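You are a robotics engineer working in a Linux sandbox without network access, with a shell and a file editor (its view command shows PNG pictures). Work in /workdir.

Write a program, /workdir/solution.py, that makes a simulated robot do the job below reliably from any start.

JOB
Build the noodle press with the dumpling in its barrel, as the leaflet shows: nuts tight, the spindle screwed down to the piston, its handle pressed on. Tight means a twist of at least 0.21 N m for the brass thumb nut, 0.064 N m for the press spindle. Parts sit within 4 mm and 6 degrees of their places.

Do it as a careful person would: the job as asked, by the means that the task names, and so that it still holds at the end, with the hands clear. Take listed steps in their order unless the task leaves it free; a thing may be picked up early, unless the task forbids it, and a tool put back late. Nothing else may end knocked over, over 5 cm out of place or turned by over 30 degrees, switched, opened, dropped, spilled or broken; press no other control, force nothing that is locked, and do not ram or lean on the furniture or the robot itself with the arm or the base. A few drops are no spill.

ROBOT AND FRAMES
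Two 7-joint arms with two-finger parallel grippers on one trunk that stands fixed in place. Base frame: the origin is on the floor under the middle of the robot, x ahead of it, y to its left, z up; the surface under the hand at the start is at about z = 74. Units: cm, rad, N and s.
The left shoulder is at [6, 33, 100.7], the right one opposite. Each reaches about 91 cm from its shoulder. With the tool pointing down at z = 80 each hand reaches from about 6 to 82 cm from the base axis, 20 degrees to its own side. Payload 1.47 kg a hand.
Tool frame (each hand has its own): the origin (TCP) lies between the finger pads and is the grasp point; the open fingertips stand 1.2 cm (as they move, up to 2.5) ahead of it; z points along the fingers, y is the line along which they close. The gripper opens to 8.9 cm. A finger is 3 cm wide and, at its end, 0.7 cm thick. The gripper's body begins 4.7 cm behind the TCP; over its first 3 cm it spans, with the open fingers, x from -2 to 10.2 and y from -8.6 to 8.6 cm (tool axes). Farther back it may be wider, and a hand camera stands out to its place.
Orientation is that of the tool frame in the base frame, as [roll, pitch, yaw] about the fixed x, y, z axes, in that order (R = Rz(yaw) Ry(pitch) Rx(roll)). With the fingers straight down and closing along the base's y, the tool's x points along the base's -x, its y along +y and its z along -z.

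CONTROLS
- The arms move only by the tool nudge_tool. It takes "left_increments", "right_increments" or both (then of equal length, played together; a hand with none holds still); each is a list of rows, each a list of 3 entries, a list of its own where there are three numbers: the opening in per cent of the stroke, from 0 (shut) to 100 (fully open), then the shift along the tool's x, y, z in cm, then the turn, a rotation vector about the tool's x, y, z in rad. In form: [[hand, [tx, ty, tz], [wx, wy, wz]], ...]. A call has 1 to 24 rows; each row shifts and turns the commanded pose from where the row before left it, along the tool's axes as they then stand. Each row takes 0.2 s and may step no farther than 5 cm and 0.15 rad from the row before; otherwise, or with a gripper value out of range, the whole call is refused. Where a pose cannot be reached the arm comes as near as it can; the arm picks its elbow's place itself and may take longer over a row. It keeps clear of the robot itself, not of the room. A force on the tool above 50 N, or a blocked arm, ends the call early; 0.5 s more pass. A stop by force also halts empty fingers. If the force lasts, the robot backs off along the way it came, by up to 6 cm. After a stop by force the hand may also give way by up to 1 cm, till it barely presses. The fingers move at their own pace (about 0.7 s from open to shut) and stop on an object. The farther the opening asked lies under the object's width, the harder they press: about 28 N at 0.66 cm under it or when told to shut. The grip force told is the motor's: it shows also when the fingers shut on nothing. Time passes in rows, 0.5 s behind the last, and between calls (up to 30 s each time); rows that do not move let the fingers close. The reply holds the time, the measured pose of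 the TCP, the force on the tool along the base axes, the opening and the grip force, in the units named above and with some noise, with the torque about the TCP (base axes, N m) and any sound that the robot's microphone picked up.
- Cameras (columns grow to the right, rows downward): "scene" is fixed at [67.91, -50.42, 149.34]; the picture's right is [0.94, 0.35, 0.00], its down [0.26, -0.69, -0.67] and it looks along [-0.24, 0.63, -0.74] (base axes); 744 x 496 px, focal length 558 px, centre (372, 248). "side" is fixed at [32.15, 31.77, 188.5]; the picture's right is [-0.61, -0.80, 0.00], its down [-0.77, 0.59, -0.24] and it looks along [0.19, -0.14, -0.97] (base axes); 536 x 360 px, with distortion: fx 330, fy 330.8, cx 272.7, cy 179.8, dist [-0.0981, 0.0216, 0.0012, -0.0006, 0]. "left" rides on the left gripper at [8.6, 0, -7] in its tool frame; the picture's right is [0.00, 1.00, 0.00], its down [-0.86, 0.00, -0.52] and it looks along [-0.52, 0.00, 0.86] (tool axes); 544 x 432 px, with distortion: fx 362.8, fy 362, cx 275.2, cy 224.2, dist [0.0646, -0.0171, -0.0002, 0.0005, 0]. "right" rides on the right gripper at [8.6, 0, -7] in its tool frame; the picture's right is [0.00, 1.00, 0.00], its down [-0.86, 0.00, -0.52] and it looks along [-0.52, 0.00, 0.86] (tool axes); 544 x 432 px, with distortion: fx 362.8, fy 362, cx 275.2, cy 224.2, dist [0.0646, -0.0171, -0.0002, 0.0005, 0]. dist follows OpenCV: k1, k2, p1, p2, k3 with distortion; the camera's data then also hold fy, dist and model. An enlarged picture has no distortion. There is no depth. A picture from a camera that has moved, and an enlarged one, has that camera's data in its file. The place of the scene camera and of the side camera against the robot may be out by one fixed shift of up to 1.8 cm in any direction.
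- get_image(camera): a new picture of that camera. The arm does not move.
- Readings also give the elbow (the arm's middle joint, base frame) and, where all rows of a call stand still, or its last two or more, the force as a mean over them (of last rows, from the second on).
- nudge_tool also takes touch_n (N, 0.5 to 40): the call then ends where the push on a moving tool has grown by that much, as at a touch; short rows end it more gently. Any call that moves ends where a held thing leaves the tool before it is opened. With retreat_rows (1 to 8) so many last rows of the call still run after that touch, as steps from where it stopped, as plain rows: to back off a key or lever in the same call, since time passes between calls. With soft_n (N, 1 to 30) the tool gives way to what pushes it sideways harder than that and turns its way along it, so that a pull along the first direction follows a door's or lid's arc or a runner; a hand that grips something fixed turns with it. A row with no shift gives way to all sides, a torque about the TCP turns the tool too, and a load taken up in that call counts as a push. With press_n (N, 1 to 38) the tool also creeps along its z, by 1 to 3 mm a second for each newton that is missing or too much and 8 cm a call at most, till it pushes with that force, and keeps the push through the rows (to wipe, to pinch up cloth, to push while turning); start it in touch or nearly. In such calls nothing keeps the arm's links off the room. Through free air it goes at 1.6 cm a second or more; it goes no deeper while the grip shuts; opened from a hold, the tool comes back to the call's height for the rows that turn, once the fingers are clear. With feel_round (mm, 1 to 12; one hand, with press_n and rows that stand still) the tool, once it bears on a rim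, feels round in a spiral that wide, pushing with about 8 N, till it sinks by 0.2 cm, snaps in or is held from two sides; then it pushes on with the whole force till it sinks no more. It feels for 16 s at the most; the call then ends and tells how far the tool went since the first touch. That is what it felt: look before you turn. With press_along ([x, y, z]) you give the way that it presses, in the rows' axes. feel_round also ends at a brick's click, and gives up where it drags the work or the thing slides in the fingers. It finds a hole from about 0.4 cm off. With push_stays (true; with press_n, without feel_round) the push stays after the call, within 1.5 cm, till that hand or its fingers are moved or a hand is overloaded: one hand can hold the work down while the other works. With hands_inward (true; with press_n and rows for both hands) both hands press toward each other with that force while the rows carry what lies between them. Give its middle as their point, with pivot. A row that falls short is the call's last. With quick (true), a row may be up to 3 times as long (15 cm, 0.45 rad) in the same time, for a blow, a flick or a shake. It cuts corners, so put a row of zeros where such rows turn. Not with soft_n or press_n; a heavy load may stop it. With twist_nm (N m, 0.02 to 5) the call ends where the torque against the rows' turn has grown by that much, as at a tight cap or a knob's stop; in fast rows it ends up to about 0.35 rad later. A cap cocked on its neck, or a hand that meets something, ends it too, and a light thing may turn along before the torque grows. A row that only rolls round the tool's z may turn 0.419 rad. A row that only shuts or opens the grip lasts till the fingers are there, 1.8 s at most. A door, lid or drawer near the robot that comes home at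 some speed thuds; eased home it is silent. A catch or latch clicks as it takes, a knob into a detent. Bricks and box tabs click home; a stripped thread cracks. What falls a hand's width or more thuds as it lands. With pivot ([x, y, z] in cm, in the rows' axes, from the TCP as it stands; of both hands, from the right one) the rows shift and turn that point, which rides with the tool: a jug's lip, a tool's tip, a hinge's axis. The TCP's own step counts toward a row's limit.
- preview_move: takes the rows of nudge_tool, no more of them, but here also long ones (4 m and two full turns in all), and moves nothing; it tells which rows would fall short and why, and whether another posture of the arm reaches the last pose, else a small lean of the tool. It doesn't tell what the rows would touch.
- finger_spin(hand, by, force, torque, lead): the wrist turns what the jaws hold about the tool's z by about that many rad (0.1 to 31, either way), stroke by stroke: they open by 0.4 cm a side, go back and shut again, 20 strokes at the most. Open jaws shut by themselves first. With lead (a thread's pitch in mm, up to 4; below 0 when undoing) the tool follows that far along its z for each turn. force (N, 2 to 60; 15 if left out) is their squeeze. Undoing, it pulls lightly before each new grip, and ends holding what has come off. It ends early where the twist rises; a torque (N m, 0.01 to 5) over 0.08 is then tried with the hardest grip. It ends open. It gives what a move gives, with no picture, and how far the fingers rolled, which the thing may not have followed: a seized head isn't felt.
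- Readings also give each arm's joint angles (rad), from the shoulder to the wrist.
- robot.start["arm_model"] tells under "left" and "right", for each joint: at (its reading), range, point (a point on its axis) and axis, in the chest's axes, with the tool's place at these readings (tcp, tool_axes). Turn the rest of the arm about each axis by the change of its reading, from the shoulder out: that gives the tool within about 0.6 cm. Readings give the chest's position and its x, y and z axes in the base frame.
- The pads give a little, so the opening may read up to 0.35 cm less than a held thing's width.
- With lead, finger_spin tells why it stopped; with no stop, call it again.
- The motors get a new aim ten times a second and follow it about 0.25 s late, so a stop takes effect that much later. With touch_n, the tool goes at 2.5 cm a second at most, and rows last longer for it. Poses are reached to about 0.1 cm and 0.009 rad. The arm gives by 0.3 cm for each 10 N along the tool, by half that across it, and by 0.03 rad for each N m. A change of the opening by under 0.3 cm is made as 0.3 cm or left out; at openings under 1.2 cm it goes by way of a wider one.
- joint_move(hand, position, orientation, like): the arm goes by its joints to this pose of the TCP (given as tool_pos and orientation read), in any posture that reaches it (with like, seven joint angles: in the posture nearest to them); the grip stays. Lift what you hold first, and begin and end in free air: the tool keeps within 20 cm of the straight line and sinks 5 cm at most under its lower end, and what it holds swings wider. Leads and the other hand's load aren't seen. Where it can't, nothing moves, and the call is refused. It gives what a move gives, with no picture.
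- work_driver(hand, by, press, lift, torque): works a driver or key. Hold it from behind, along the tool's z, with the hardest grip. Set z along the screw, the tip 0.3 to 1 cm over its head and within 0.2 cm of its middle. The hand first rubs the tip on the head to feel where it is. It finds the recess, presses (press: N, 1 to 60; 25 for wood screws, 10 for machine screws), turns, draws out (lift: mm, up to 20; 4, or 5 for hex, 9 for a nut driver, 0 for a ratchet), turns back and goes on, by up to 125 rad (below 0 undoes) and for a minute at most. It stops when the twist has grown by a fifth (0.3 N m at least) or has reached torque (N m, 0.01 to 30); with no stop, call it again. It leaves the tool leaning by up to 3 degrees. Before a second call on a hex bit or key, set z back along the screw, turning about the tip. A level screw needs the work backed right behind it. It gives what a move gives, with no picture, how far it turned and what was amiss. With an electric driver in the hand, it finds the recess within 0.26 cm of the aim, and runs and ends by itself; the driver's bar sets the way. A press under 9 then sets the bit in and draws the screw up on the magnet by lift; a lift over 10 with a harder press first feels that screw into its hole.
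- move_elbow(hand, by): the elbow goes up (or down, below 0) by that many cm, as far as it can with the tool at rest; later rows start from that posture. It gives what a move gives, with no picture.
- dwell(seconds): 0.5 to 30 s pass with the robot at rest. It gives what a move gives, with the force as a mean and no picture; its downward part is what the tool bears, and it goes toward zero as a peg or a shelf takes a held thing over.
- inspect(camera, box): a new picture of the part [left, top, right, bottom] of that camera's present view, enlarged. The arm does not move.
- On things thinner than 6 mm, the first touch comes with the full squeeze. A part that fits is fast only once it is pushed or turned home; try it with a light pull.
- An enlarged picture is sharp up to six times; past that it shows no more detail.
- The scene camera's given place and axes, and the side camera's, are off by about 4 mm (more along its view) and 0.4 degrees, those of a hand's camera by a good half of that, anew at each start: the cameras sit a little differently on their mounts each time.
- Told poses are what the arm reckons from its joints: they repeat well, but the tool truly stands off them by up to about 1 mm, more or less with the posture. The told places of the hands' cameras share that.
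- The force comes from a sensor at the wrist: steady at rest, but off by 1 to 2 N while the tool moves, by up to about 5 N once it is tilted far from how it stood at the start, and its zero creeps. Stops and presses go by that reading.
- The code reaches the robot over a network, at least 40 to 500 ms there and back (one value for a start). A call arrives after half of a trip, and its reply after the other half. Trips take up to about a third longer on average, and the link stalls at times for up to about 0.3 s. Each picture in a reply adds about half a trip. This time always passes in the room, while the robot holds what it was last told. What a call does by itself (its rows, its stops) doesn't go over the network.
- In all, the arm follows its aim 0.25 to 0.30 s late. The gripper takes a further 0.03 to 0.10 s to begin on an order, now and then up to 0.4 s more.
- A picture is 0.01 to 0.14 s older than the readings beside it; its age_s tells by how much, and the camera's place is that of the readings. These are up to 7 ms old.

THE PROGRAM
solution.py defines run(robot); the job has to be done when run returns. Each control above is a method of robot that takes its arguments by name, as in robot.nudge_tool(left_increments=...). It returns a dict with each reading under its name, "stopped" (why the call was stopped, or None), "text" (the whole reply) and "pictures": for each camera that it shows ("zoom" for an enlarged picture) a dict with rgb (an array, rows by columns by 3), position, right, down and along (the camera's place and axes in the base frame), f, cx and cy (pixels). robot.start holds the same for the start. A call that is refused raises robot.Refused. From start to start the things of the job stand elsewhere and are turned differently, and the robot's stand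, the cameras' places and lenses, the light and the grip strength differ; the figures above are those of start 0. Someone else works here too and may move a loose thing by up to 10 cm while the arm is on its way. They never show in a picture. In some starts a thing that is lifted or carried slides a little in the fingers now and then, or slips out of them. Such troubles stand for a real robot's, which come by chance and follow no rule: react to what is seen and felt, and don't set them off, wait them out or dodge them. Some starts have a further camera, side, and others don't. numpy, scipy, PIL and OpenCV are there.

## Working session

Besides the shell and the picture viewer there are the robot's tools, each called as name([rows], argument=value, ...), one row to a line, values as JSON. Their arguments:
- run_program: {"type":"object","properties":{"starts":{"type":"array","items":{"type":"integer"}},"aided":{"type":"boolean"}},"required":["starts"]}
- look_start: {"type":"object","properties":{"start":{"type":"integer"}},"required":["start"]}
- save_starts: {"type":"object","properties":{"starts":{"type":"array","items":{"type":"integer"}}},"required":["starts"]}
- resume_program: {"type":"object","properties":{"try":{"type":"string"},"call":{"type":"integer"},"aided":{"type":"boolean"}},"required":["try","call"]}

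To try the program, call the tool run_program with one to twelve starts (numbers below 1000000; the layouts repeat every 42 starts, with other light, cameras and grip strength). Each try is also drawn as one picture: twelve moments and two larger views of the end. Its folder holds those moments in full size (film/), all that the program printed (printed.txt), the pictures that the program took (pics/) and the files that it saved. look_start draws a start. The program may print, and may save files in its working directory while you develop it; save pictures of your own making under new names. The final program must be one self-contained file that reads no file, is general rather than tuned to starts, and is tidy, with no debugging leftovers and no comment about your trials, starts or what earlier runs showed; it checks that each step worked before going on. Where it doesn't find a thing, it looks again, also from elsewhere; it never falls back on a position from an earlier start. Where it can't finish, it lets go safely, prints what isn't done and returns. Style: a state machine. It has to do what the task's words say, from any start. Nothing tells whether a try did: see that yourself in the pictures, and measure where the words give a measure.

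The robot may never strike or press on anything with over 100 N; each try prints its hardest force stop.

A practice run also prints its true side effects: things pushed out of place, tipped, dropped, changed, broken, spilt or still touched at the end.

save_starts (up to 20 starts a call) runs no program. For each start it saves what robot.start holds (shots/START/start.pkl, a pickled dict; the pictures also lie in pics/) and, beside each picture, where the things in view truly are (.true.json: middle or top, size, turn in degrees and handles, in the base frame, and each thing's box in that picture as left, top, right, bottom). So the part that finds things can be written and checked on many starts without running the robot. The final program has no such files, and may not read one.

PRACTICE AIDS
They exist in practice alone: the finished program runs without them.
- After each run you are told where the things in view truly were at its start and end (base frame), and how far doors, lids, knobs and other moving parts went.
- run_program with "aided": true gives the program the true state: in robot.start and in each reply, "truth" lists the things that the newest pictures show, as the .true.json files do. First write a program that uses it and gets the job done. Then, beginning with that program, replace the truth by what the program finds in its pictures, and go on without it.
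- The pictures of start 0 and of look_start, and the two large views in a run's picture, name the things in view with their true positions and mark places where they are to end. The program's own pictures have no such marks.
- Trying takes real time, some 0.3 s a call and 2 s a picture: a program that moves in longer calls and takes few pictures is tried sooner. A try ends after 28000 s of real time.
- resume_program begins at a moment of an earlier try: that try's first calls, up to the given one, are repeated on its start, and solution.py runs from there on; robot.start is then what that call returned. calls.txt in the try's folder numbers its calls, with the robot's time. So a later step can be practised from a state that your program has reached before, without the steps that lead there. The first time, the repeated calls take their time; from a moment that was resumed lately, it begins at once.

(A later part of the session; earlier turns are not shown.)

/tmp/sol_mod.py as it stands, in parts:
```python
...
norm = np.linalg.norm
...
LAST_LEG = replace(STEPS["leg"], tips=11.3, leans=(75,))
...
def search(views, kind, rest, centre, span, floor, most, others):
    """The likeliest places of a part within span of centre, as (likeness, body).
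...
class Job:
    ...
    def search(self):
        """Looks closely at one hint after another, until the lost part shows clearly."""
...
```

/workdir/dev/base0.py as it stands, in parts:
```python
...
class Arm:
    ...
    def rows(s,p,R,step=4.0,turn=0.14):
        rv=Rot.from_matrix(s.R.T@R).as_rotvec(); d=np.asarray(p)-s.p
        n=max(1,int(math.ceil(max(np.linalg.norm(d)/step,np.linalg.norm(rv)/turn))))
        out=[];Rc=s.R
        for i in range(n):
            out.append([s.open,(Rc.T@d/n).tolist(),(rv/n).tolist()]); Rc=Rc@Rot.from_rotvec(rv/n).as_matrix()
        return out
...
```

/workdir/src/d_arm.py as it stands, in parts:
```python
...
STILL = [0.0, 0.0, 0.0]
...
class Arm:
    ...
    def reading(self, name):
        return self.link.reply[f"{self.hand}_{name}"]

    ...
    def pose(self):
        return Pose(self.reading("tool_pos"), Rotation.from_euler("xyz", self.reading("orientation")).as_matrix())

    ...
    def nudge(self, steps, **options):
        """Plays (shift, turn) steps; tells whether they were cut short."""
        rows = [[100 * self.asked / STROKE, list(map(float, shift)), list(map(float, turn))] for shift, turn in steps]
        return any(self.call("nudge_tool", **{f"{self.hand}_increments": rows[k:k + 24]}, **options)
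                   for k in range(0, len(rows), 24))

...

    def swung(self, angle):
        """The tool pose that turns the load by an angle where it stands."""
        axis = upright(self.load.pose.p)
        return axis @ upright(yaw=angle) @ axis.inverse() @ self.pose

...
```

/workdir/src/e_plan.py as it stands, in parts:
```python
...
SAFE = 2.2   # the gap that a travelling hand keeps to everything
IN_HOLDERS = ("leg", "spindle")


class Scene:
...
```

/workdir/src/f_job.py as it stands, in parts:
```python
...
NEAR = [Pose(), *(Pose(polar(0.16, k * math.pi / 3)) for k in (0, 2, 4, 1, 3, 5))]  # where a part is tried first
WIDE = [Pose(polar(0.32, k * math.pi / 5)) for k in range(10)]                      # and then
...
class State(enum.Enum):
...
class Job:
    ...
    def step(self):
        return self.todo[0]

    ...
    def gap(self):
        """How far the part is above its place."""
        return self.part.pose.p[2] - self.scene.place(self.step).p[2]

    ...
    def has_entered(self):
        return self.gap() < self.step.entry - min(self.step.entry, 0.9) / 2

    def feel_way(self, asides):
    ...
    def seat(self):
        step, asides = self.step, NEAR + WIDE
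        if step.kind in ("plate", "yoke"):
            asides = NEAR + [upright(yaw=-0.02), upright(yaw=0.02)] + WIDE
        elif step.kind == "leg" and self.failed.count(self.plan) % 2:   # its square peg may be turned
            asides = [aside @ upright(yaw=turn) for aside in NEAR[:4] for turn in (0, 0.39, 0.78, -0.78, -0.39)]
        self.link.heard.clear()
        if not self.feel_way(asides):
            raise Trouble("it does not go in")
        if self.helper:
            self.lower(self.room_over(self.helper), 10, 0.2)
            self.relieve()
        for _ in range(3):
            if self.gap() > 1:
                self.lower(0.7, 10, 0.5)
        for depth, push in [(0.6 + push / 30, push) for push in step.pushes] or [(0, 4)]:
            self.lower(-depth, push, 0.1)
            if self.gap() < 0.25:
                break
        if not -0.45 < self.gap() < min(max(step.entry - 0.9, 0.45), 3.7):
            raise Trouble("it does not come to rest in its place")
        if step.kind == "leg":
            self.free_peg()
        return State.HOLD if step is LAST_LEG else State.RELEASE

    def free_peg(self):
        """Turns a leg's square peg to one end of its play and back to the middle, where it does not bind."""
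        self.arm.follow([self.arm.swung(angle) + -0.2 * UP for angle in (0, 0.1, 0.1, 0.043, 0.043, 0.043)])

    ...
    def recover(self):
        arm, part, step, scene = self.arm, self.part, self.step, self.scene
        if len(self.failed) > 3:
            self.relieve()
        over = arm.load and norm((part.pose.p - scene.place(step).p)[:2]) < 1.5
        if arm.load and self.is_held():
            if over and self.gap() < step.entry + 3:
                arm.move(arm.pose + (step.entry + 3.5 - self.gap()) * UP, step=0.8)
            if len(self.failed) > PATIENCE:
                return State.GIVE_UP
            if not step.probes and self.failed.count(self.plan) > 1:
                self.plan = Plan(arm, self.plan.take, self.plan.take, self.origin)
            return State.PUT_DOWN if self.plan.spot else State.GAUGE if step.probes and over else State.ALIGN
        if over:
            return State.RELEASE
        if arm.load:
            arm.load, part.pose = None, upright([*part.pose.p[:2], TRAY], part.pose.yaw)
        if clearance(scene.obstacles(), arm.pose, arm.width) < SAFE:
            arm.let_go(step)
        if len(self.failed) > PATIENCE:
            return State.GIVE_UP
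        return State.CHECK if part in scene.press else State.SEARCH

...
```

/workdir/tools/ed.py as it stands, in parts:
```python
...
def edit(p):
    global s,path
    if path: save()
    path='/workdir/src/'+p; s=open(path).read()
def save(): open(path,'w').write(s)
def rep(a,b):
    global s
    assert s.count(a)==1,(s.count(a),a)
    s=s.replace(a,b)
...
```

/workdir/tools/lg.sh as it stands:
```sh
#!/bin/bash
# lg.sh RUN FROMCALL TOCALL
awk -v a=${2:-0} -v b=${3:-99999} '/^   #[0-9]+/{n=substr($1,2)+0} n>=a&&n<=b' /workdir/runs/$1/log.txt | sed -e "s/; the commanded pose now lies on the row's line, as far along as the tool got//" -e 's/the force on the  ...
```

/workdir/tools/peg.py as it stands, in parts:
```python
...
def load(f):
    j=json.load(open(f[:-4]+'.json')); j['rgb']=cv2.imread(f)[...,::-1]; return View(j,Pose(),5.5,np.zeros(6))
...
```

```bash
cd /workdir; grep -E "^[A-Z]" runs/074_start4/log.txt | cut -c1-90 | sed -n 8,60p; bash tools/lg.sh 074_start4 156 183 | cut -c1-200
```

```text
CHECK dish call 43 t 116 
CHOOSE leg call 46 t 119 
REACH leg call 46 t 119 left lean 0 facing 300->30 
GRASP leg call 51 t 127 
ALIGN leg call 54 t 135 
SEAT leg call 59 t 146 
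RELEASE leg call 63 t 157 
CHECK leg call 64 t 160 
CHOOSE leg call 67 t 162 
REACH leg call 67 t 162 left lean 0 facing 300->210 
GRASP leg call 72 t 171 
ALIGN leg call 75 t 179 
SEAT leg call 82 t 192 
TROUBLE it does not go in
RECOVER leg call 131 t 330 
GAUGE leg call 132 t 332 
ALIGN leg call 136 t 345 
SEAT leg call 141 t 354 
RELEASE leg call 149 t 380 
CHECK leg call 150 t 383 
CHOOSE leg call 153 t 386 
REACH leg call 153 t 386 right lean 75 facing 63->243 
GRASP leg call 162 t 402 
GAUGE leg call 165 t 411 
ALIGN leg call 169 t 428 
SEAT leg call 175 t 446 
HOLD leg call 181 t 462 
CHOOSE plate call 181 t 462 
REACH plate call 181 t 462 left lean 0 facing 330->330 
GRASP plate call 186 t 468 
ALIGN plate call 189 t 474 
SEAT plate call 194 t 485 
RELEASE plate call 202 t 512 
CHECK plate call 203 t 515 
FINISH cup call 206 t 517 
 #156 [393.4] R nudge 3 p[44. -59. 110.] f[-0.1 0. 0.9] t[0. -0.02 0.01] w5.49 g0.0 q[-0.07 -0.06 -0.51 1.72 0.02] 
 #157 [394.4] R nudge 1 p[44.01 -58.99 110.] f[-0.2 0.1 0.8] t[-0.01 -0.03 0.] w5.49 g0.1 q[-0.07 -0.06 -0.51 1.72 0.02] 
 #158 [397.7] R joint p[56.82 -18.94 109.95] f[-0.8 -0.5 0.4] t[0.02 -0.03 -0.09] w5.49 g0.0 q[-1. -0.22 0.83 2.25 -2.04] 
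 #159 [399.9] R nudge 7 p[56.89 -18.89 93.74] f[-0.9 -0.5 0.4] t[0.02 -0.04 -0.1] w5.49 g0.1 q[-0.96 0.26 0.9 2.33 -2.5] 
 TRUE press leg [62.2, -8.5, 84.4] -90.0 0 [74.5, 94.4]
 track leg d[-0.02 0.03 0.] r[0. 0. 0.] -> [62.11 -8.49 74.5] yaw 0.0 like 0.47
 #161 [401.8] R nudge 3 p[56.69 -18.88 90.75] f[-0.6 -0.4 0.6] t[-0.01 -0.02 -0.07] w5.49 g0.1 q[-0.92 0.37 0.87 2.32 -2.58] 
 TRUE press leg [62.2, -8.5, 84.4] -90.0 0 [74.5, 94.4]
 track leg d[-0.02 0.03 0.] r[0. 0. 0.] -> [62.09 -8.46 74.5] yaw 0.0 like 0.49
GRASP leg call 162 t 402 
 #163 [407.8] R nudge 24 {touch_n: 7} p[61.69 -9.4 87.9] f[-1. -0.4 0.7] t[-0.02 -0.03 -0.12] w5.49 g0.1 q[-0.61 0.62 0.85 2.1 -2.7] 
 #164 [409.2] R nudge 1 p[61.67 -9.39 87.9] f[-1.1 -0.5 0.8] t[-0.02 -0.04 -0.12] w0.75 g28.2 q[-0.61 0.62 0.85 2.1 -2.7] 
 #165 [411.0] R nudge 5 p[61.76 -9.41 91.45] f[-0.9 -0.5 -1.4] t[0.04 -0.05 -0.1] w0.75 g27.8 q[-0.66 0.54 0.91 2.11 -2.6] 
GAUGE leg call 165 t 411 
 #166 [415.4] R nudge 14 p[45.48 19.55 94.04] f[-0.5 0.2 -1.4] t[-0.02 -0.06 -0.01] w0.75 g28.2 q[-0.01 0.93 0.87 1.53 -2.02] 
 #167 [421.8] R nudge 24 {touch_n: 5} p[45.49 19.53 91.12] f[-0.2 0.2 -1.4] t[-0.03 -0.05 0.02] w0.75 g27.6 q[0.01 0.98 0.85 1.52 -2.06] 
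 #168 [427.0] R nudge 24 {touch_n: 5} p[45.53 19.6 88.88] f[-0.4 -0.1 0.5] t[-0.04 -0.07 -0.02] w0.75 g27.4 q[0.02 1.02 0.84 1.51 -2.08] stopped in row 22 : TOUCH
 #169 [428.1] R nudge 2 p[45.39 19.55 93.99] f[0.1 0.4 -1.9] t[0.02 -0.01 0.08] w0.75 g28.2 q[-0.01 0.93 0.88 1.53 -2.01] 
ALIGN leg call 169 t 428 
 #170 [430.2] R nudge 6 p[49.36 4.99 96.26] f[-0.2 0. -1.3] t[-0.02 -0.07 0.01] w0.75 g28.3 q[-0.33 0.8 0.87 1.65 -2.07] 
 TRUE press leg [48.9, 5.9, 92.7] -33.0 0 [82.8, 102.7]
 track foot+ d[0.02 0.08 -0.] r[0. 0. 0.7] -> [51.18 25.17 74.] yaw 0.5 like 0.67
 #172 [436.6] R nudge 24 {touch_n: 7} p[48.94 9.18 99.79] f[-0.3 0.4 -1.3] t[-0.04 -0.06 0.03] w0.75 g27.5 q[-0.26 0.78 0.9 1.59 -1.98] 
 #173 [442.2] R nudge 24 {touch_n: 7} p[48.15 18.33 96.57] f[-0.3 0.1 -1.4] t[-0.02 -0.06 0.01] w0.75 g28.1 q[-0.02 0.94 0.87 1.42 -1.94] 
 #174 [445.6] R nudge 13 {touch_n: 7} p[48.16 18.31 91.61] f[-0.4 0.4 -1.] t[-0.08 -0.1 0.02] w0.75 g27.8 q[-0. 1.02 0.85 1.42 -2.01] 
 TRUE press leg [47.7, 19.1, 88.1] -32.0 0 [78.1, 98.0]
SEAT leg call 175 t 446 
 #176 [447.4] R nudge 3 {touch_n: 7} p[48.19 18.16 91.18] f[-0.2 0.3 -1.3] t[-0.03 -0.06 0.03] w0.75 g27.8 q[-0.01 1.03 0.84 1.42 -2.02] 
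 #177 [450.3] R nudge 16 {touch_n: 5} p[48.15 18.15 90.68] f[-0.3 0.4 0.7] t[0.01 -0.06 0.02] w0.75 g28.2 q[-0. 1.04 0.84 1.42 -2.02] stopped in row 11 : TOUCH
 #178 [455.6] R nudge 22 {press_n: 2.5} p[48.05 18.01 90.1] f[-1.3 -1.1 -1.8] t[-0.22 0.07 0.04] w0.75 g28.2 q[-0.07 0.98 0.89 1.6 -2.08] 
 #179 [456.6] R nudge 1 {touch_n: 10} p[48.03 18.04 89.67] f[-1.1 -1.6 -0.5] t[-0.27 0.04 0.03] w0.75 g27.9 q[-0.07 0.98 0.89 1.6 -2.09] 
 #180 [459.7] R nudge 15 {touch_n: 4} p[48.02 17.95 88.98] f[-0.6 -0.4 0.8] t[-0.09 0.03 0.07] w0.75 g28.3 q[-0.07 1. 0.89 1.6 -2.11] stopped in row 12 : TOUCH
 #181 [461.7] R nudge 6 p[48.01 18.07 88.98] f[-2.3 -1. 3.3] t[-0.11 0.21 0.06] w0.81 g28.2 q[-0.05 1.02 0.87 1.54 -2.08] 
 gap 0.00
HOLD leg call 181 t 462 
CHOOSE plate call 181 t 462 
REACH plate call 181 t 462 left lean 0 facing 330->330 
 #182 [462.9] L nudge 1 p[44.03 58.97 109.9] f[-0.1 -0.2 0.6] t[0.05 -0.02 0.01] w3.51 g0.0 q[-0.31 -0.06 -0.28 1.73 0.01] 
 #183 [465.8] L nudge 10 p[42.26 70.12 83.09] f[-0.2 -0.4 0.6] t[0.06 -0.04 0.] w3.51 g0.2 q[-0.51 0.35 -0.3 2.02 -1.41] 
```

```bash
cd /workdir; cat > /tmp/q11.py <<'E'
import pickle,glob,re,numpy as np
np.set_printoptions(precision=2,suppress=True)
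for d in sorted(glob.glob('runs/07[234]_*')):
    L=pickle.load(open(d+'/state.pkl','rb'))['looks']; log=open(d+'/log.txt').read()
    m=re.search(r'SEAT plate call (\d+)',log)
    if not m: continue
    n=int(m.group(1)); lk=[l for l in L if l['n']<=n][-2:]
    seg=log[m.start():]; seg=seg[:re.search(r'\n(RELEASE|TROUBLE)',seg).start()]
    tries=re.findall(r"touch_n': 5\} p\[[^\]]* ([\d.]+) *\][^\n]*?(stopped|\n)",seg)
    hold=re.findall(r"#\d+ \S+ R nudge 6  p\[[^\n]*?f(\[[^\]]*\])",log[:m.start()])[-1]
    T={}
    for l in lk:
        for t in l['truth']: T[t['name']]=t
    print(d[5:],[(z,s[0]) for z,s in tries][:6],'f',hold)
    print('     ',[(t['name'][-5:],t['centre'][:2],t['tilt']) for t in T.values() if 'leg' in t['name'] or 'foot' in t['name']], [ (t['name'],t['centre']) for l in lk[-1:] for t in l['truth'] if 'plate' in t['name']])
E
python3 /tmp/q11.py; python3 - <<'E'
import pickle
L=pickle.load(open('/workdir/runs/074_start7/state.pkl','rb'))['looks']
for l in L:
    if 100<l['n']<150: print(l['n'],l['pic'],l['hand'],[(t['name'],t['centre'],t['tilt']) for t in l['truth'] if 'leg' in t['name']])
print(L[-5]['truth'][0])
E
```

```text
072_start0 [('97.1', '\n')] f [ 1.3 -1.   3.2]
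      [(' foot', [61.2, 25.0], 0), ('s leg', [57.5, 18.9], 1)] [('three-cornered plate', [62.9, 25.1, 96.7])]
072_start1 [('98.13', 's'), ('98.12', 's'), ('98.14', 's'), ('98.13', 's'), ('98.12', 's'), ('98.12', 's')] f [-1.4  1.1  3.7]
      [(' foot', [56.2, 10.0], 0), ('s leg', [52.7, 3.7], 1)] [('three-cornered plate', [58.3, 9.6, 96.8])]
072_start10 [('96.99', '\n')] f [-0.1  1.3  3.3]
      [(' foot', [50.3, 25.1], 0), ('s leg', [46.4, 19.0], 0)] [('three-cornered plate', [52.2, 24.9, 96.6])]
072_start7 [('97.47', '\n')] f [-1.8  1.   4. ]
      [(' foot', [51.2, 20.0], 0), ('s leg', [47.8, 13.7], 1)] [('three-cornered plate', [53.0, 20.1, 96.6])]
073_start25 [('97.14', '\n')] f [ 0.1 -2.1  2.2]
      [(' foot', [66.2, 10.0], 0), ('s leg', [62.6, 3.8], 0)] [('three-cornered plate', [65.3, 11.6, 96.8])]
073_start38 [('97.15', '\n')] f [ 1.8 -1.   1.9]
      [(' foot', [61.2, 25.0], 0), ('s leg', [57.5, 18.9], 1)] [('three-cornered plate', [62.8, 25.0, 96.8])]
074_start1 [('97.06', '\n')] f [-0.5 -0.6  4.7]
      [(' foot', [56.2, 10.0], 0), ('s leg', [52.6, 3.9], 1)] [('three-cornered plate', [58.1, 10.1, 96.6])]
074_start3 [('97.05', '\n')] f [-1.  -1.   3.4]
      [(' foot', [61.2, 25.0], 0), ('s leg', [57.6, 18.8], 0)] [('three-cornered plate', [63.0, 25.1, 96.7])]
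074_start34 [('97.13', '\n')] f [-1.  -2.6  4. ]
      [(' foot', [66.2, 10.0], 0), ('s leg', [62.7, 3.8], 0)] [('three-cornered plate', [65.2, 11.6, 96.8])]
074_start4 [('97.', '\n')] f [-2.3 -1.   3.3]
      [(' foot', [51.2, 25.0], 0), ('s leg', [47.6, 18.9], 1)] [('three-cornered plate', [53.0, 25.0, 96.7])]
074_start6 [('97.46', '\n')] f [-0.2 -1.8  5.2]
      [(' foot', [53.8, 10.1], 0), ('s leg', [50.0, 4.1], 0)] [('three-cornered plate', [55.5, 10.1, 96.4])]
074_start7 [('97.73', 's'), ('97.65', 's'), ('97.62', 's')] f [-1.2  1.   4.8]
      [(' foot', [51.2, 20.0], 0), ('s leg', [47.8, 13.7], 1)] [('three-cornered plate', [53.0, 20.0, 96.7])]
105 30 right [('press leg', [58.4, 20.0, 85.4], 0), ('press leg', [47.6, 26.3, 85.4], 0), ('press leg', [52.3, 7.2, 92.7], 0)]
108 31 right [('press leg', [58.4, 20.0, 85.4], 0), ('press leg', [47.6, 26.3, 85.4], 0), ('press leg', [47.9, 13.8, 88.0], 0)]
118 32 left [('press leg', [58.4, 20.0, 85.4], 0), ('press leg', [47.6, 26.3, 85.4], 0), ('press leg', [47.8, 13.7, 85.5], 1)]
120 33 left [('press leg', [58.4, 20.0, 85.4], 0), ('press leg', [47.6, 26.3, 85.4], 0), ('press leg', [47.8, 13.7, 85.5], 1)]
125 34 left [('press leg', [58.4, 20.0, 85.4], 0), ('press leg', [47.6, 26.3, 85.4], 0), ('press leg', [47.8, 13.7, 85.5], 1)]
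128 35 left [('press leg', [58.4, 20.0, 85.4], 0), ('press leg', [47.6, 26.3, 85.4], 0), ('press leg', [47.8, 13.7, 85.5], 1)]
146 36 left [('press leg', [58.4, 20.0, 85.4], 0), ('press leg', [47.6, 26.2, 85.4], 0), ('press leg', [47.6, 13.8, 85.4], 0)]
148 37 left [('press leg', [58.4, 20.0, 85.4], 0), ('press leg', [47.6, 26.2, 85.4], 0), ('press leg', [47.6, 13.8, 85.4], 0)]
{'name': 'cast iron press foot', 'centre': [51.2, 20.0, 75.6], 'size': [19.6, 19.6, 3.2], 'yaw': -90.0, 'tilt': 0, 'foot_top_z': [74.0, 77.2]}
```

```bash
cd /workdir; cat > /tmp/q12.py <<'E'
import glob,re,collections
for kind in ('plate','yoke'):
  C=collections.Counter(); rows=[]
  for f in sorted(glob.glob('runs/0[4-7]*/log.txt')):
    log=open(f).read()
    for m in re.finditer(r'SEAT %s call (\d+)'%kind,log):
        seg=log[m.start():]; e=re.search(r'\n(RELEASE|TROUBLE)[^\n]*',seg)
        if not e: continue
        end=e.group(0).strip()[:30]; seg=seg[:e.start()]
        z0=re.search(r"touch_n': 7\} p\[[^\]]* ([\d.]+) *\]",seg)
        tr=re.findall(r"touch_n': 5\} p\[[^\]]* ([\d.]+) *\][^\n]*?(stopped|\n)",seg)
        if not tr: continue
        C[len(tr)]+=1
        if len(tr)>1 or tr[0][1]=='stopped': rows.append((f[5:-8],[f"{float(z0.group(1))-0.5-float(z):.2f}{'s' if s=='stopped' else ''}" for z,s in tr][:8],len(tr),end))
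  print(kind,C)
  for r in rows: print('  ',*r)
E
python3 /tmp/q12.py
```

```text
plate Counter({1: 99, 3: 2, 9: 1, 2: 1, 19: 1})
   047_start94 ['0.27s', '0.19s', '1.10'] 3 RELEASE plate call 128 t 308
   051_start5 ['0.14s', '0.15s', '0.19s', '0.13s', '0.19s', '0.16s', '0.29s', '0.35s'] 9 TROUBLE it does not go in
   063_start151 ['0.20s', '0.88'] 2 RELEASE plate call 126 t 294
   072_start1 ['-0.04s', '-0.03s', '-0.05s', '-0.04s', '-0.03s', '-0.03s', '-0.05s', '-0.05s'] 19 TROUBLE it does not go in
   074_start7 ['0.34s', '0.42s', '0.45s'] 3 TROUBLE it does not come to re
yoke Counter({1: 79, 9: 1})
   051_start3 ['0.08s', '0.39s', '0.23s', '0.34s', '0.27s', '0.29s', '0.37s', '0.20s'] 9 RELEASE yoke call 454 t 1086
```

```bash
cd /workdir; cat > /tmp/e4.py <<'E'
import ed
from ed import edit,rep,save
edit('d_arm.py')
rep('''    def swung(self, angle):''','''    def give_way(self, idle):
        """Shifts the hand to the side that it is pushed to, until the force is back at an idle reading."""
        for _ in range(5):
            push = np.subtract(self.reading("ft_force"), idle) * [1, 1, 0]
            if norm(push) > 0.4:
                self.nudge([(np.clip(push / 12, -0.12, 0.12) @ self.pose.R, STILL)] + [(STILL, STILL)] * 4)

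    def swung(self, angle):''')
edit('e_plan.py')
rep('''IN_HOLDERS = ("leg", "spindle")
''','''IN_HOLDERS = ("leg", "spindle")
ON_ALL_LEGS = ("plate", "yoke")     # these tip in the fingers where one leg misses its hole
''')
edit('f_job.py')
rep('''        return self.gap() < self.step.entry - min(self.step.entry, 0.9) / 2
''','''        depth = 0.7 if self.step.kind in ON_ALL_LEGS else min(self.step.entry, 0.9) / 2
        return self.gap() < self.step.entry - depth
''')
rep('''        step, asides = self.step, NEAR + WIDE
        if step.kind in ("plate", "yoke"):''','''        step, asides, idle = self.step, NEAR + WIDE, self.arm.reading("ft_force")
        if step.kind in ON_ALL_LEGS:''')
rep('''            self.free_peg()
        return State.HOLD if step is LAST_LEG else State.RELEASE
''','''            self.free_peg()
        if step is not LAST_LEG:
            return State.RELEASE
        self.arm.give_way(idle)     # or the hand would hold it aslant
        return State.HOLD
''')
rep('''            if not step.probes and self.failed.count(self.plan) > 1:''','''            if not step.probes and self.failed.count(self.plan) > 1 or over and step.kind in ON_ALL_LEGS:''')
save()
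E
PYTHONPATH=tools:$PYTHONPATH python3 /tmp/e4.py; awk 'length>120{print FILENAME": "FNR}' src/*.py; python3 tools/build.py stop=CHOOSE:13 max=4
```

```text
2048 lines
```

run_program(starts=[7,4,1,0,38,10], aided=true)

```text
start 7: the program ran to its end; ended at 441 s after 205 calls; force stops 0; side effects: none; picture: runs/075_start7/film.png
truly, at the start (base frame, cm): cast iron press foot middle [51.2, 20.0, 75.6], turned -90.0 degrees; catch dish middle [40.7, 40.0, 75.2], turned -90.0 degrees; three-cornered plate middle [42.0, 60.5, 74.8], turned -90.0 degrees; three-armed yoke middle [57.5, 60.5, 75.4], turned -90.0 degrees; press leg middle [62.2, 1.5, 84.4], turned -90.0 degrees; brass sleeve middle [52.7, 1.5, 79.1], turned -90.0 degrees; press leg middle [62.2, -6.0, 84.4], turned -90.0 degrees; brass sleeve middle [52.7, -6.0, 79.1], turned -90.0 degrees; press leg middle [62.2, -13.5, 84.4], turned -90.0 degrees; brass sleeve middle [52.7, -13.5, 79.1], turned -90.0 degrees; holed die cup middle [51.7, 39.0, 75.6], turned -90.0 degrees; press barrel middle [52.7, -23.0, 77.5], turned -90.0 degrees; rice dumpling middle [38.7, -23.0, 76.1], turned -90.0 degrees; press piston middle [44.2, -13.5, 77.0], turned -90.0 degrees; brass thumb nut middle [37.2, 1.5, 75.1], turned -90.0 degrees; brass thumb nut middle [37.2, -6.0, 75.1], turned -90.0 degrees
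truly, at the end (base frame, cm): cast iron press foot middle [51.2, 20.0, 75.6], turned -90.0 degrees; catch dish middle [51.2, 20.0, 76.2], turned -73.0 degrees; three-cornered plate middle [53.0, 20.0, 83.6], turned -90.0 degrees; three-armed yoke middle [57.5, 60.5, 75.4], turned -90.0 degrees; press leg middle [58.4, 20.1, 85.4], turned -1.0 degrees; brass sleeve middle [52.7, 1.5, 79.1], turned -90.0 degrees; press leg middle [47.6, 26.3, 85.4], turned -60.0 degrees; brass sleeve middle [52.7, -6.0, 79.1], turned -90.0 degrees; press leg middle [47.6, 13.8, 85.4], turned -31.0 degrees; brass sleeve middle [52.7, -13.5, 79.1], turned -90.0 degrees; holed die cup middle [51.7, 39.0, 75.6], turned -90.0 degrees; press barrel middle [52.7, -23.0, 77.5], turned -90.0 degrees; rice dumpling middle [38.7, -23.0, 76.1], turned -90.0 degrees; press piston middle [44.2, -13.5, 77.0], turned -90.0 degrees; brass thumb nut middle [37.2, 1.5, 75.1], turned -90.0 degrees; brass thumb nut middle [37.2, -6.0, 75.1], turned -90.0 degrees
  (call 112, SEAT)
leg: it does not go in
  long seat leg (call 158)
  (call 167, ALIGN)
plate: the left hand fell short: stopped in row 6 (left hand): the held thing left the tool; the commanded pose is now the measured one
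  long seat plate (call 200)
The noodle press is built.
clock 440.6 calls 205 left to do 13

start 4: the program ran to its end; ended at 340 s after 142 calls; force stops 0; side effects: none; picture: runs/075_start4/film.png
truly, at the start (base frame, cm): cast iron press foot middle [51.2, 25.0, 75.6], turned -90.0 degrees; catch dish middle [41.4, 46.1, 75.2], turned -89.0 degrees; three-cornered plate middle [42.3, 66.6, 74.8], turned -89.0 degrees; three-armed yoke middle [57.8, 66.9, 75.4], turned -89.0 degrees; press leg middle [62.2, 6.5, 84.4], turned -90.0 degrees; brass sleeve middle [52.7, 6.5, 79.1], turned -90.0 degrees; press leg middle [62.2, -1.0, 84.4], turned -90.0 degrees; brass sleeve middle [52.7, -1.0, 79.1], turned -90.0 degrees; press leg middle [62.2, -8.5, 84.4], turned -90.0 degrees; brass sleeve middle [52.7, -8.5, 79.1], turned -90.0 degrees; holed die cup middle [52.4, 45.3, 75.6], turned -89.0 degrees; press barrel middle [52.7, -18.0, 77.5], turned -90.0 degrees; rice dumpling middle [38.7, -18.0, 76.1], turned -90.0 degrees; press piston middle [44.2, -8.5, 77.0], turned -90.0 degrees; brass thumb nut middle [37.2, 6.5, 75.1], turned -90.0 degrees; brass thumb nut middle [37.2, -1.0, 75.1], turned -90.0 degrees
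truly, at the end (base frame, cm): cast iron press foot middle [51.2, 25.0, 75.6], turned -90.0 degrees; catch dish middle [51.2, 25.1, 76.2], turned -73.0 degrees; three-cornered plate middle [53.0, 25.0, 83.6], turned -90.0 degrees; three-armed yoke middle [57.8, 66.9, 75.4], turned -89.0 degrees; press leg middle [58.4, 25.0, 85.4], turned 0.0 degrees; brass sleeve middle [52.7, 6.5, 79.1], turned -90.0 degrees; press leg middle [47.6, 31.2, 85.4], turned -60.0 degrees; brass sleeve middle [52.7, -1.0, 79.1], turned -90.0 degrees; press leg middle [47.6, 18.8, 85.4], turned -32.0 degrees; brass sleeve middle [52.7, -8.5, 79.1], turned -90.0 degrees; holed die cup middle [52.4, 45.3, 75.6], turned -89.0 degrees; press barrel middle [52.7, -18.0, 77.5], turned -90.0 degrees; rice dumpling middle [38.7, -18.0, 76.1], turned -90.0 degrees; press piston middle [44.2, -8.5, 77.0], turned -90.0 degrees; brass thumb nut middle [37.2, 6.5, 75.1], turned -90.0 degrees; brass thumb nut middle [37.2, -1.0, 75.1], turned -90.0 degrees
  long seat leg (call 117)
  long seat plate (call 137)
The noodle press is built.
clock 340.2 calls 142 left to do 13

start 1: the program ran to its end; ended at 358 s after 141 calls; force stops 0; side effects: none; picture: runs/075_start1/film.png
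truly, at the start (base frame, cm): cast iron press foot middle [56.2, 10.0, 75.6], turned -90.0 degrees; catch dish middle [45.7, 30.0, 75.2], turned -90.0 degrees; three-cornered plate middle [47.0, 50.5, 74.8], turned -90.0 degrees; three-armed yoke middle [62.5, 50.5, 75.4], turned -90.0 degrees; press leg middle [67.2, -8.5, 84.4], turned -90.0 degrees; brass sleeve middle [57.7, -8.5, 79.1], turned -90.0 degrees; press leg middle [67.2, -16.0, 84.4], turned -90.0 degrees; brass sleeve middle [57.7, -16.0, 79.1], turned -90.0 degrees; press leg middle [67.2, -23.5, 84.4], turned -90.0 degrees; brass sleeve middle [57.7, -23.5, 79.1], turned -90.0 degrees; holed die cup middle [56.7, 29.0, 75.6], turned -90.0 degrees; press barrel middle [57.7, -33.0, 77.5], turned -90.0 degrees; rice dumpling middle [43.7, -33.0, 76.1], turned -90.0 degrees; press piston middle [49.2, -23.5, 77.0], turned -90.0 degrees; brass thumb nut middle [42.2, -8.5, 75.1], turned -90.0 degrees; brass thumb nut middle [42.2, -16.0, 75.1], turned -90.0 degrees
truly, at the end (base frame, cm): cast iron press foot middle [56.2, 10.0, 75.6], turned -90.0 degrees; catch dish middle [56.2, 9.9, 76.2], turned -90.0 degrees; three-cornered plate middle [58.1, 10.1, 83.6], turned -90.0 degrees; three-armed yoke middle [62.5, 50.5, 75.4], turned -90.0 degrees; press leg middle [63.4, 10.0, 85.4], turned -1.0 degrees; brass sleeve middle [57.7, -8.5, 79.1], turned -90.0 degrees; press leg middle [52.6, 16.3, 85.4], turned 29.0 degrees; brass sleeve middle [57.7, -16.0, 79.1], turned -90.0 degrees; press leg middle [52.6, 3.8, 85.4], turned -30.0 degrees; brass sleeve middle [57.7, -23.5, 79.1], turned -90.0 degrees; holed die cup middle [56.7, 29.0, 75.6], turned -90.0 degrees; press barrel middle [57.7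, -33.0, 77.5], turned -90.0 degrees; rice dumpling middle [43.7, -33.0, 76.1], turned -90.0 degrees; press piston middle [49.2, -23.5, 77.0], turned -90.0 degrees; brass thumb nut middle [42.2, -8.5, 75.1], turned -90.0 degrees; brass thumb nut middle [42.2, -16.0, 75.1], turned -90.0 degrees
  long seat plate (call 136)
The noodle press is built.
clock 358.3 calls 141 left to do 13

start 0: the program ran to its end; ended at 324 s after 144 calls; force stops 0; side effects: none; picture: runs/075_start0/film.png
truly, at the start (base frame, cm): cast iron press foot middle [61.2, 25.0, 75.6], turned -90.0 degrees; catch dish middle [49.5, 48.2, 75.2], turned -94.0 degrees; three-cornered plate middle [52.4, 68.5, 74.8], turned -94.0 degrees; three-armed yoke middle [67.8, 67.3, 75.4], turned -94.0 degrees; press leg middle [72.2, 6.5, 84.4], turned -90.0 degrees; brass sleeve middle [62.7, 6.5, 79.1], turned -90.0 degrees; press leg middle [72.2, -1.0, 84.4], turned -90.0 degrees; brass sleeve middle [62.7, -1.0, 79.1], turned -90.0 degrees; press leg middle [72.2, -8.5, 84.4], turned -90.0 degrees; brass sleeve middle [62.7, -8.5, 79.1], turned -90.0 degrees; holed die cup middle [60.4, 46.3, 75.6], turned -94.0 degrees; press barrel middle [62.7, -18.0, 77.5], turned -90.0 degrees; rice dumpling middle [48.7, -18.0, 76.1], turned -90.0 degrees; press piston middle [54.2, -8.5, 77.0], turned -90.0 degrees; brass thumb nut middle [47.2, 6.5, 75.1], turned -90.0 degrees; brass thumb nut middle [47.2, -1.0, 75.1], turned -90.0 degrees
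truly, at the end (base frame, cm): cast iron press foot middle [61.2, 25.0, 75.6], turned -90.0 degrees; catch dish middle [61.2, 25.0, 76.2], turned -78.0 degrees; three-cornered plate middle [63.1, 25.0, 83.6], turned -90.0 degrees; three-armed yoke middle [67.8, 67.3, 75.4], turned -94.0 degrees; press leg middle [68.4, 25.0, 85.4], turned -91.0 degrees; brass sleeve middle [62.7, 6.5, 79.1], turned -90.0 degrees; press leg middle [57.6, 31.3, 85.4], turned 29.0 degrees; brass sleeve middle [62.7, -1.0, 79.1], turned -90.0 degrees; press leg middle [57.6, 18.8, 85.4], turned -31.0 degrees; brass sleeve middle [62.7, -8.5, 79.1], turned -90.0 degrees; holed die cup middle [60.4, 46.3, 75.6], turned -94.0 degrees; press barrel middle [62.7, -18.0, 77.5], turned -90.0 degrees; rice dumpling middle [48.7, -18.0, 76.1], turned -90.0 degrees; press piston middle [54.2, -8.5, 77.0], turned -90.0 degrees; brass thumb nut middle [47.2, 6.5, 75.1], turned -90.0 degrees; brass thumb nut middle [47.2, -1.0, 75.1], turned -90.0 degrees
  long seat leg (call 118)
  long seat plate (call 139)
The noodle press is built.
clock 323.6 calls 144 left to do 13

start 38: the program ran to its end; ended at 379 s after 166 calls; force stops 0; side effects: none; picture: runs/075_start38/film.png
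truly, at the start (base frame, cm): cast iron press foot middle [61.2, 25.0, 75.6], turned -90.0 degrees; catch dish middle [49.2, 46.6, 75.2], turned -90.0 degrees; three-cornered plate middle [50.4, 67.1, 74.8], turned -90.0 degrees; three-armed yoke middle [65.9, 67.2, 75.4], turned -90.0 degrees; press leg middle [71.3, 6.5, 84.4], turned -88.0 degrees; brass sleeve middle [61.8, 6.2, 79.1], turned -88.0 degrees; press leg middle [71.5, -1.0, 84.4], turned -88.0 degrees; brass sleeve middle [62.0, -1.2, 79.1], turned -88.0 degrees; press leg middle [71.7, -8.5, 84.4], turned -88.0 degrees; brass sleeve middle [62.3, -8.7, 79.1], turned -88.0 degrees; holed die cup middle [60.2, 45.7, 75.6], turned -90.0 degrees; press barrel middle [62.5, -18.2, 77.5], turned -88.0 degrees; rice dumpling middle [48.5, -18.7, 76.1], turned -88.0 degrees; press piston middle [53.8, -9.0, 77.0], turned -88.0 degrees; brass thumb nut middle [46.3, 5.8, 75.1], turned -88.0 degrees; brass thumb nut middle [46.5, -1.7, 75.1], turned -88.0 degrees
truly, at the end (base frame, cm): cast iron press foot middle [61.2, 25.0, 75.6], turned -90.0 degrees; catch dish middle [61.2, 25.0, 76.2], turned 121.0 degrees; three-cornered plate middle [63.1, 25.0, 83.6], turned -90.0 degrees; three-armed yoke middle [65.9, 67.2, 75.4], turned -90.0 degrees; press leg middle [68.4, 25.0, 85.4], turned -91.0 degrees; brass sleeve middle [61.8, 6.3, 79.1], turned -88.0 degrees; press leg middle [57.6, 31.3, 85.4], turned -150.0 degrees; brass sleeve middle [62.0, -1.2, 79.1], turned -88.0 degrees; press leg middle [57.6, 18.8, 85.4], turned -30.0 degrees; brass sleeve middle [62.3, -8.7, 79.1], turned -88.0 degrees; holed die cup middle [60.2, 45.7, 75.6], turned -90.0 degrees; press barrel middle [62.5, -18.2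, 77.5], turned -88.0 degrees; rice dumpling middle [48.5, -18.7, 76.1], turned -88.0 degrees; press piston middle [53.8, -9.0, 77.0], turned -88.0 degrees; brass thumb nut middle [46.3, 5.8, 75.1], turned -88.0 degrees; brass thumb nut middle [46.5, -1.7, 75.1], turned -88.0 degrees
  (call 32, REACH)
dish: it is not where it was
  long seat leg (call 141)
  long seat plate (call 161)
The noodle press is built.
clock 378.8 calls 166 left to do 13

start 10: the program ran to its end; ended at 310 s after 142 calls; force stops 0; side effects: none; picture: runs/075_start10/film.png
truly, at the start (base frame, cm): cast iron press foot middle [50.3, 25.1, 75.6], turned -93.0 degrees; catch dish middle [41.3, 46.2, 75.2], turned -89.0 degrees; three-cornered plate middle [42.2, 66.7, 74.8], turned -89.0 degrees; three-armed yoke middle [57.7, 67.0, 75.4], turned -89.0 degrees; press leg middle [62.2, 6.5, 84.4], turned -90.0 degrees; brass sleeve middle [52.7, 6.5, 79.1], turned -90.0 degrees; press leg middle [62.2, -1.0, 84.4], turned -90.0 degrees; brass sleeve middle [52.7, -1.0, 79.1], turned -90.0 degrees; press leg middle [62.2, -8.5, 84.4], turned -90.0 degrees; brass sleeve middle [52.7, -8.5, 79.1], turned -90.0 degrees; holed die cup middle [52.3, 45.4, 75.6], turned -89.0 degrees; press barrel middle [52.7, -18.0, 77.5], turned -90.0 degrees; rice dumpling middle [38.7, -18.0, 76.1], turned -90.0 degrees; press piston middle [44.2, -8.5, 77.0], turned -90.0 degrees; brass thumb nut middle [37.2, 6.5, 75.1], turned -90.0 degrees; brass thumb nut middle [37.2, -1.0, 75.1], turned -90.0 degrees
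truly, at the end (base frame, cm): cast iron press foot middle [50.3, 25.1, 75.6], turned -93.0 degrees; catch dish middle [50.2, 25.1, 76.2], turned -79.0 degrees; three-cornered plate middle [52.2, 24.9, 83.6], turned -93.0 degrees; three-armed yoke middle [57.7, 67.0, 75.4], turned -89.0 degrees; press leg middle [57.5, 24.7, 85.4], turned -4.0 degrees; brass sleeve middle [52.7, 6.5, 79.1], turned -90.0 degrees; press leg middle [47.0, 31.5, 85.4], turned -64.0 degrees; brass sleeve middle [52.7, -1.0, 79.1], turned -90.0 degrees; press leg middle [46.3, 19.0, 85.4], turned -34.0 degrees; brass sleeve middle [52.7, -8.5, 79.1], turned -90.0 degrees; holed die cup middle [52.3, 45.4, 75.6], turned -89.0 degrees; press barrel middle [52.7, -18.0, 77.5], turned -90.0 degrees; rice dumpling middle [38.7, -18.0, 76.1], turned -90.0 degrees; press piston middle [44.2, -8.5, 77.0], turned -90.0 degrees; brass thumb nut middle [37.2, 6.5, 75.1], turned -90.0 degrees; brass thumb nut middle [37.2, -1.0, 75.1], turned -90.0 degrees
  long seat leg (call 117)
  long seat plate (call 137)
The noodle press is built.
clock 310.3 calls 142 left to do 13
```

```bash
cd /workdir; sed -i "s/07\[234\]_/075_/" /tmp/q11.py; sed -i 's/R nudge 6  p/R nudge [56]  p/' /tmp/q11.py; python3 /tmp/q11.py; for s in 7 4 1 0 38 10; do echo == $s; awk '/^SEAT leg/{b=""} {b=b"\n"$0} /^HOLD/{print b; exit}' runs/075_start$s/log.txt | grep -E "nudge (6|5|3) " | sed -e 's/  */ /g' | cut -c1-110 | tail -7; done
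```

```text
075_start0 [('97.07', '\n')] f [0.7 0.6 4.1]
      [(' foot', [61.2, 25.0], 0), ('s leg', [57.6, 18.8], 0)] [('three-cornered plate', [62.9, 25.0, 96.6])]
075_start1 [('97.1', '\n')] f [-0.9  0.6  4.8]
      [(' foot', [56.2, 10.0], 0), ('s leg', [52.6, 3.8], 0)] [('three-cornered plate', [58.1, 10.0, 96.7])]
075_start10 [('96.98', '\n')] f [-1.1  0.4  2.7]
      [(' foot', [50.3, 25.1], 0), ('s leg', [46.3, 18.9], 1)] [('three-cornered plate', [52.0, 25.0, 96.6])]
075_start38 [('96.97', '\n')] f [ 1.3 -0.5  2.6]
      [(' foot', [61.2, 25.0], 0), ('s leg', [57.6, 18.8], 0)] [('three-cornered plate', [63.0, 25.0, 96.6])]
075_start4 [('97.07', '\n')] f [-0.4  0.4  2.9]
      [(' foot', [51.2, 25.0], 0), ('s leg', [47.5, 18.8], 1)] [('three-cornered plate', [52.9, 25.1, 96.8])]
075_start7 [('97.02', '\n')] f [-0.1  0.7  5. ]
      [(' foot', [51.2, 20.0], 0), ('s leg', [47.7, 13.7], 1)] [('three-cornered plate', [53.0, 20.2, 96.7])]
== 7
 #151 [327.4] R nudge 3 {'touch_n': 7} p[48.21 13.16 91.06] f[ 0.2 0.4 -0.6] t[-0.13 -0.09 0.05] w0.76 g28.1 q
 #154 [335.9] R nudge 6 p[48.27 13.22 88.9 ] f[-1.3 0.4 4.8] t[-0.16 -0.02 0.12] w0.76 g27.6 q[-0.06 1.08 0.81
 #155 [337.4] R nudge 5 p[48.23 13.19 88.9 ] f[-0.3 0.8 4.9] t[-0.11 -0.08 0.08] w0.76 g28.4 q[-0.06 1.07 0.81
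 #156 [339.0] R nudge 5 p[48.23 13.19 88.9 ] f[-0.4 0.7 4.9] t[-0.1 -0.09 0.07] w0.76 g28.1 q[-0.06 1.07 0.81 
 #157 [340.6] R nudge 5 p[48.23 13.23 88.9 ] f[-0.2 -0.4 5.4] t[-0.23 -0.08 0.06] w0.76 g27.7 q[-0.06 1.07 0.8
 #158 [342.2] R nudge 5 p[48.22 13.19 88.9 ] f[-0.1 0.7 5. ] t[-0.11 -0.1 0.06] w0.76 g27.5 q[-0.06 1.07 0.81 
== 4
 #110 [264.2] R nudge 3 {'touch_n': 7} p[48.12 18.01 91.29] f[-0.5 0. -1.1] t[-0.05 -0.08 -0.03] w0.75 g28.5 q
 #113 [273.4] R nudge 6 p[48.08 18.1 89.03] f[-1.8 -1.8 3. ] t[-0.14 0.16 0.04] w0.75 g27.8 q[ 0.03 1.09 0.81 
 #114 [275.3] R nudge 5 p[48.04 18.03 89.03] f[-1.3 0.3 2.8] t[0.01 0.09 0. ] w0.75 g28.0 q[ 0.03 1.09 0.81 1.
 #115 [277.1] R nudge 5 p[48. 18.02 89.03] f[-0.7 0.4 3. ] t[-0.01 0.03 0.02] w0.75 g28.0 q[ 0.02 1.08 0.81 1.
 #116 [278.8] R nudge 5 p[48. 18.02 89.03] f[-0.8 0.3 3. ] t[-0.02 0.02 0.01] w0.75 g28.0 q[ 0.02 1.08 0.81 1.
 #117 [280.6] R nudge 5 p[47.97 18.01 89.04] f[-0.4 0.4 2.9] t[0.01 0.01 0.02] w0.75 g28.8 q[ 0.02 1.08 0.82 1
== 1
 #111 [280.9] R nudge 3 {'touch_n': 7} p[53.08 2.89 91.1 ] f[-0.6 0.5 -1. ] t[-0.09 -0.06 -0.03] w0.75 g27.9 q
 #115 [294.7] R nudge 6 p[53.04 2.92 88.84] f[-0.9 0.6 4.8] t[-0.04 0. -0.03] w0.75 g28.0 q[-0.37 0.98 0.86 1.
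== 0
 #108 [243.0] R nudge 3 {'touch_n': 7} p[57.96 18.14 91.09] f[ 0.8 1. -1.3] t[-0.11 0. 0.15] w0.76 g28.4 q[ 0.
 #114 [259.9] R nudge 6 p[58.01 17.88 88.87] f[1.5 2.1 3.5] t[ 0.08 -0.02 0.14] w0.76 g28.4 q[ 0.17 1.3 0.72 0
 #115 [261.5] R nudge 5 p[58.05 17.9 88.88] f[0.1 0.5 3.9] t[-0.04 0.09 0.18] w0.76 g27.5 q[ 0.18 1.31 0.72 0.
 #116 [263.2] R nudge 5 p[58.05 17.9 88.88] f[0.2 0.3 4.3] t[-0.06 0.08 0.13] w0.76 g27.5 q[ 0.17 1.31 0.72 0.
 #117 [264.8] R nudge 5 p[58. 17.88 88.89] f[1.1 1.2 4.1] t[-0.05 -0.02 0.12] w0.76 g27.9 q[ 0.17 1.3 0.72 0.8
 #118 [266.4] R nudge 5 p[58.02 17.9 88.88] f[0.7 0.6 4.1] t[-0.05 0.04 0.11] w0.76 g28.1 q[ 0.17 1.3 0.72 0.8
== 38
 #132 [301.5] R nudge 3 {'touch_n': 7} p[57.93 17.99 91.1 ] f[ 1.7 0.5 -3. ] t[0.14 0.16 0.27] w0.76 g28.0 q[ 
 #136 [313.3] R nudge 6 p[57.86 17.81 88.92] f[3. 0.5 1.9] t[0.22 0.07 0.28] w0.76 g28.0 q[ 0.04 1.12 0.76 1.2
 #137 [315.1] R nudge 5 p[57.92 17.85 88.94] f[ 1.5 -0.7 2.6] t[0.15 0.2 0.3 ] w0.76 g27.9 q[ 0.05 1.12 0.76 1
 #138 [316.8] R nudge 5 p[57.92 17.83 88.93] f[ 1.6 -0.3 2.4] t[0.2 0.17 0.28] w0.76 g27.8 q[ 0.05 1.12 0.76 1
 #139 [318.4] R nudge 5 p[57.9 17.76 88.94] f[2.6 1.6 1.8] t[0.34 0.13 0.29] w0.76 g28.0 q[ 0.04 1.12 0.76 1.2
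 #140 [320.1] R nudge 5 p[57.94 17.85 88.93] f[ 1.4 -0.3 2.7] t[0.16 0.22 0.31] w0.76 g28.0 q[ 0.05 1.12 0.76 
 #141 [321.8] R nudge 5 p[57.94 17.85 88.93] f[ 1.3 -0.5 2.6] t[0.18 0.21 0.28] w0.76 g28.4 q[ 0.05 1.12 0.76 
== 10
 #111 [241.7] R nudge 3 {'touch_n': 7} p[47.05 18.34 91.03] f[-0.5 0.4 -1.7] t[ 0. -0.03 -0.03] w0.76 g27.5 q[
 #114 [250.2] R nudge 6 p[47.01 18.28 88.87] f[-2.1 -0.9 3.2] t[-0.08 0.16 -0.02] w0.76 g28.1 q[ 0.04 1.1 0.81
 #115 [251.8] R nudge 5 p[46.96 18.2 88.88] f[-1.4 0.3 2.9] t[-0.01 0.09 -0.04] w0.76 g27.8 q[ 0.04 1.09 0.81 
 #116 [253.4] R nudge 5 p[46.96 18.24 88.88] f[-1.3 -0.6 3.1] t[-0.1 0.11 -0.02] w0.76 g27.7 q[ 0.04 1.09 0.81
 #117 [255.0] R nudge 5 p[46.94 18.19 88.88] f[-1.1 0.4 2.7] t[ 0.01 0.09 -0.03] w0.76 g27.2 q[ 0.04 1.09 0.81
```

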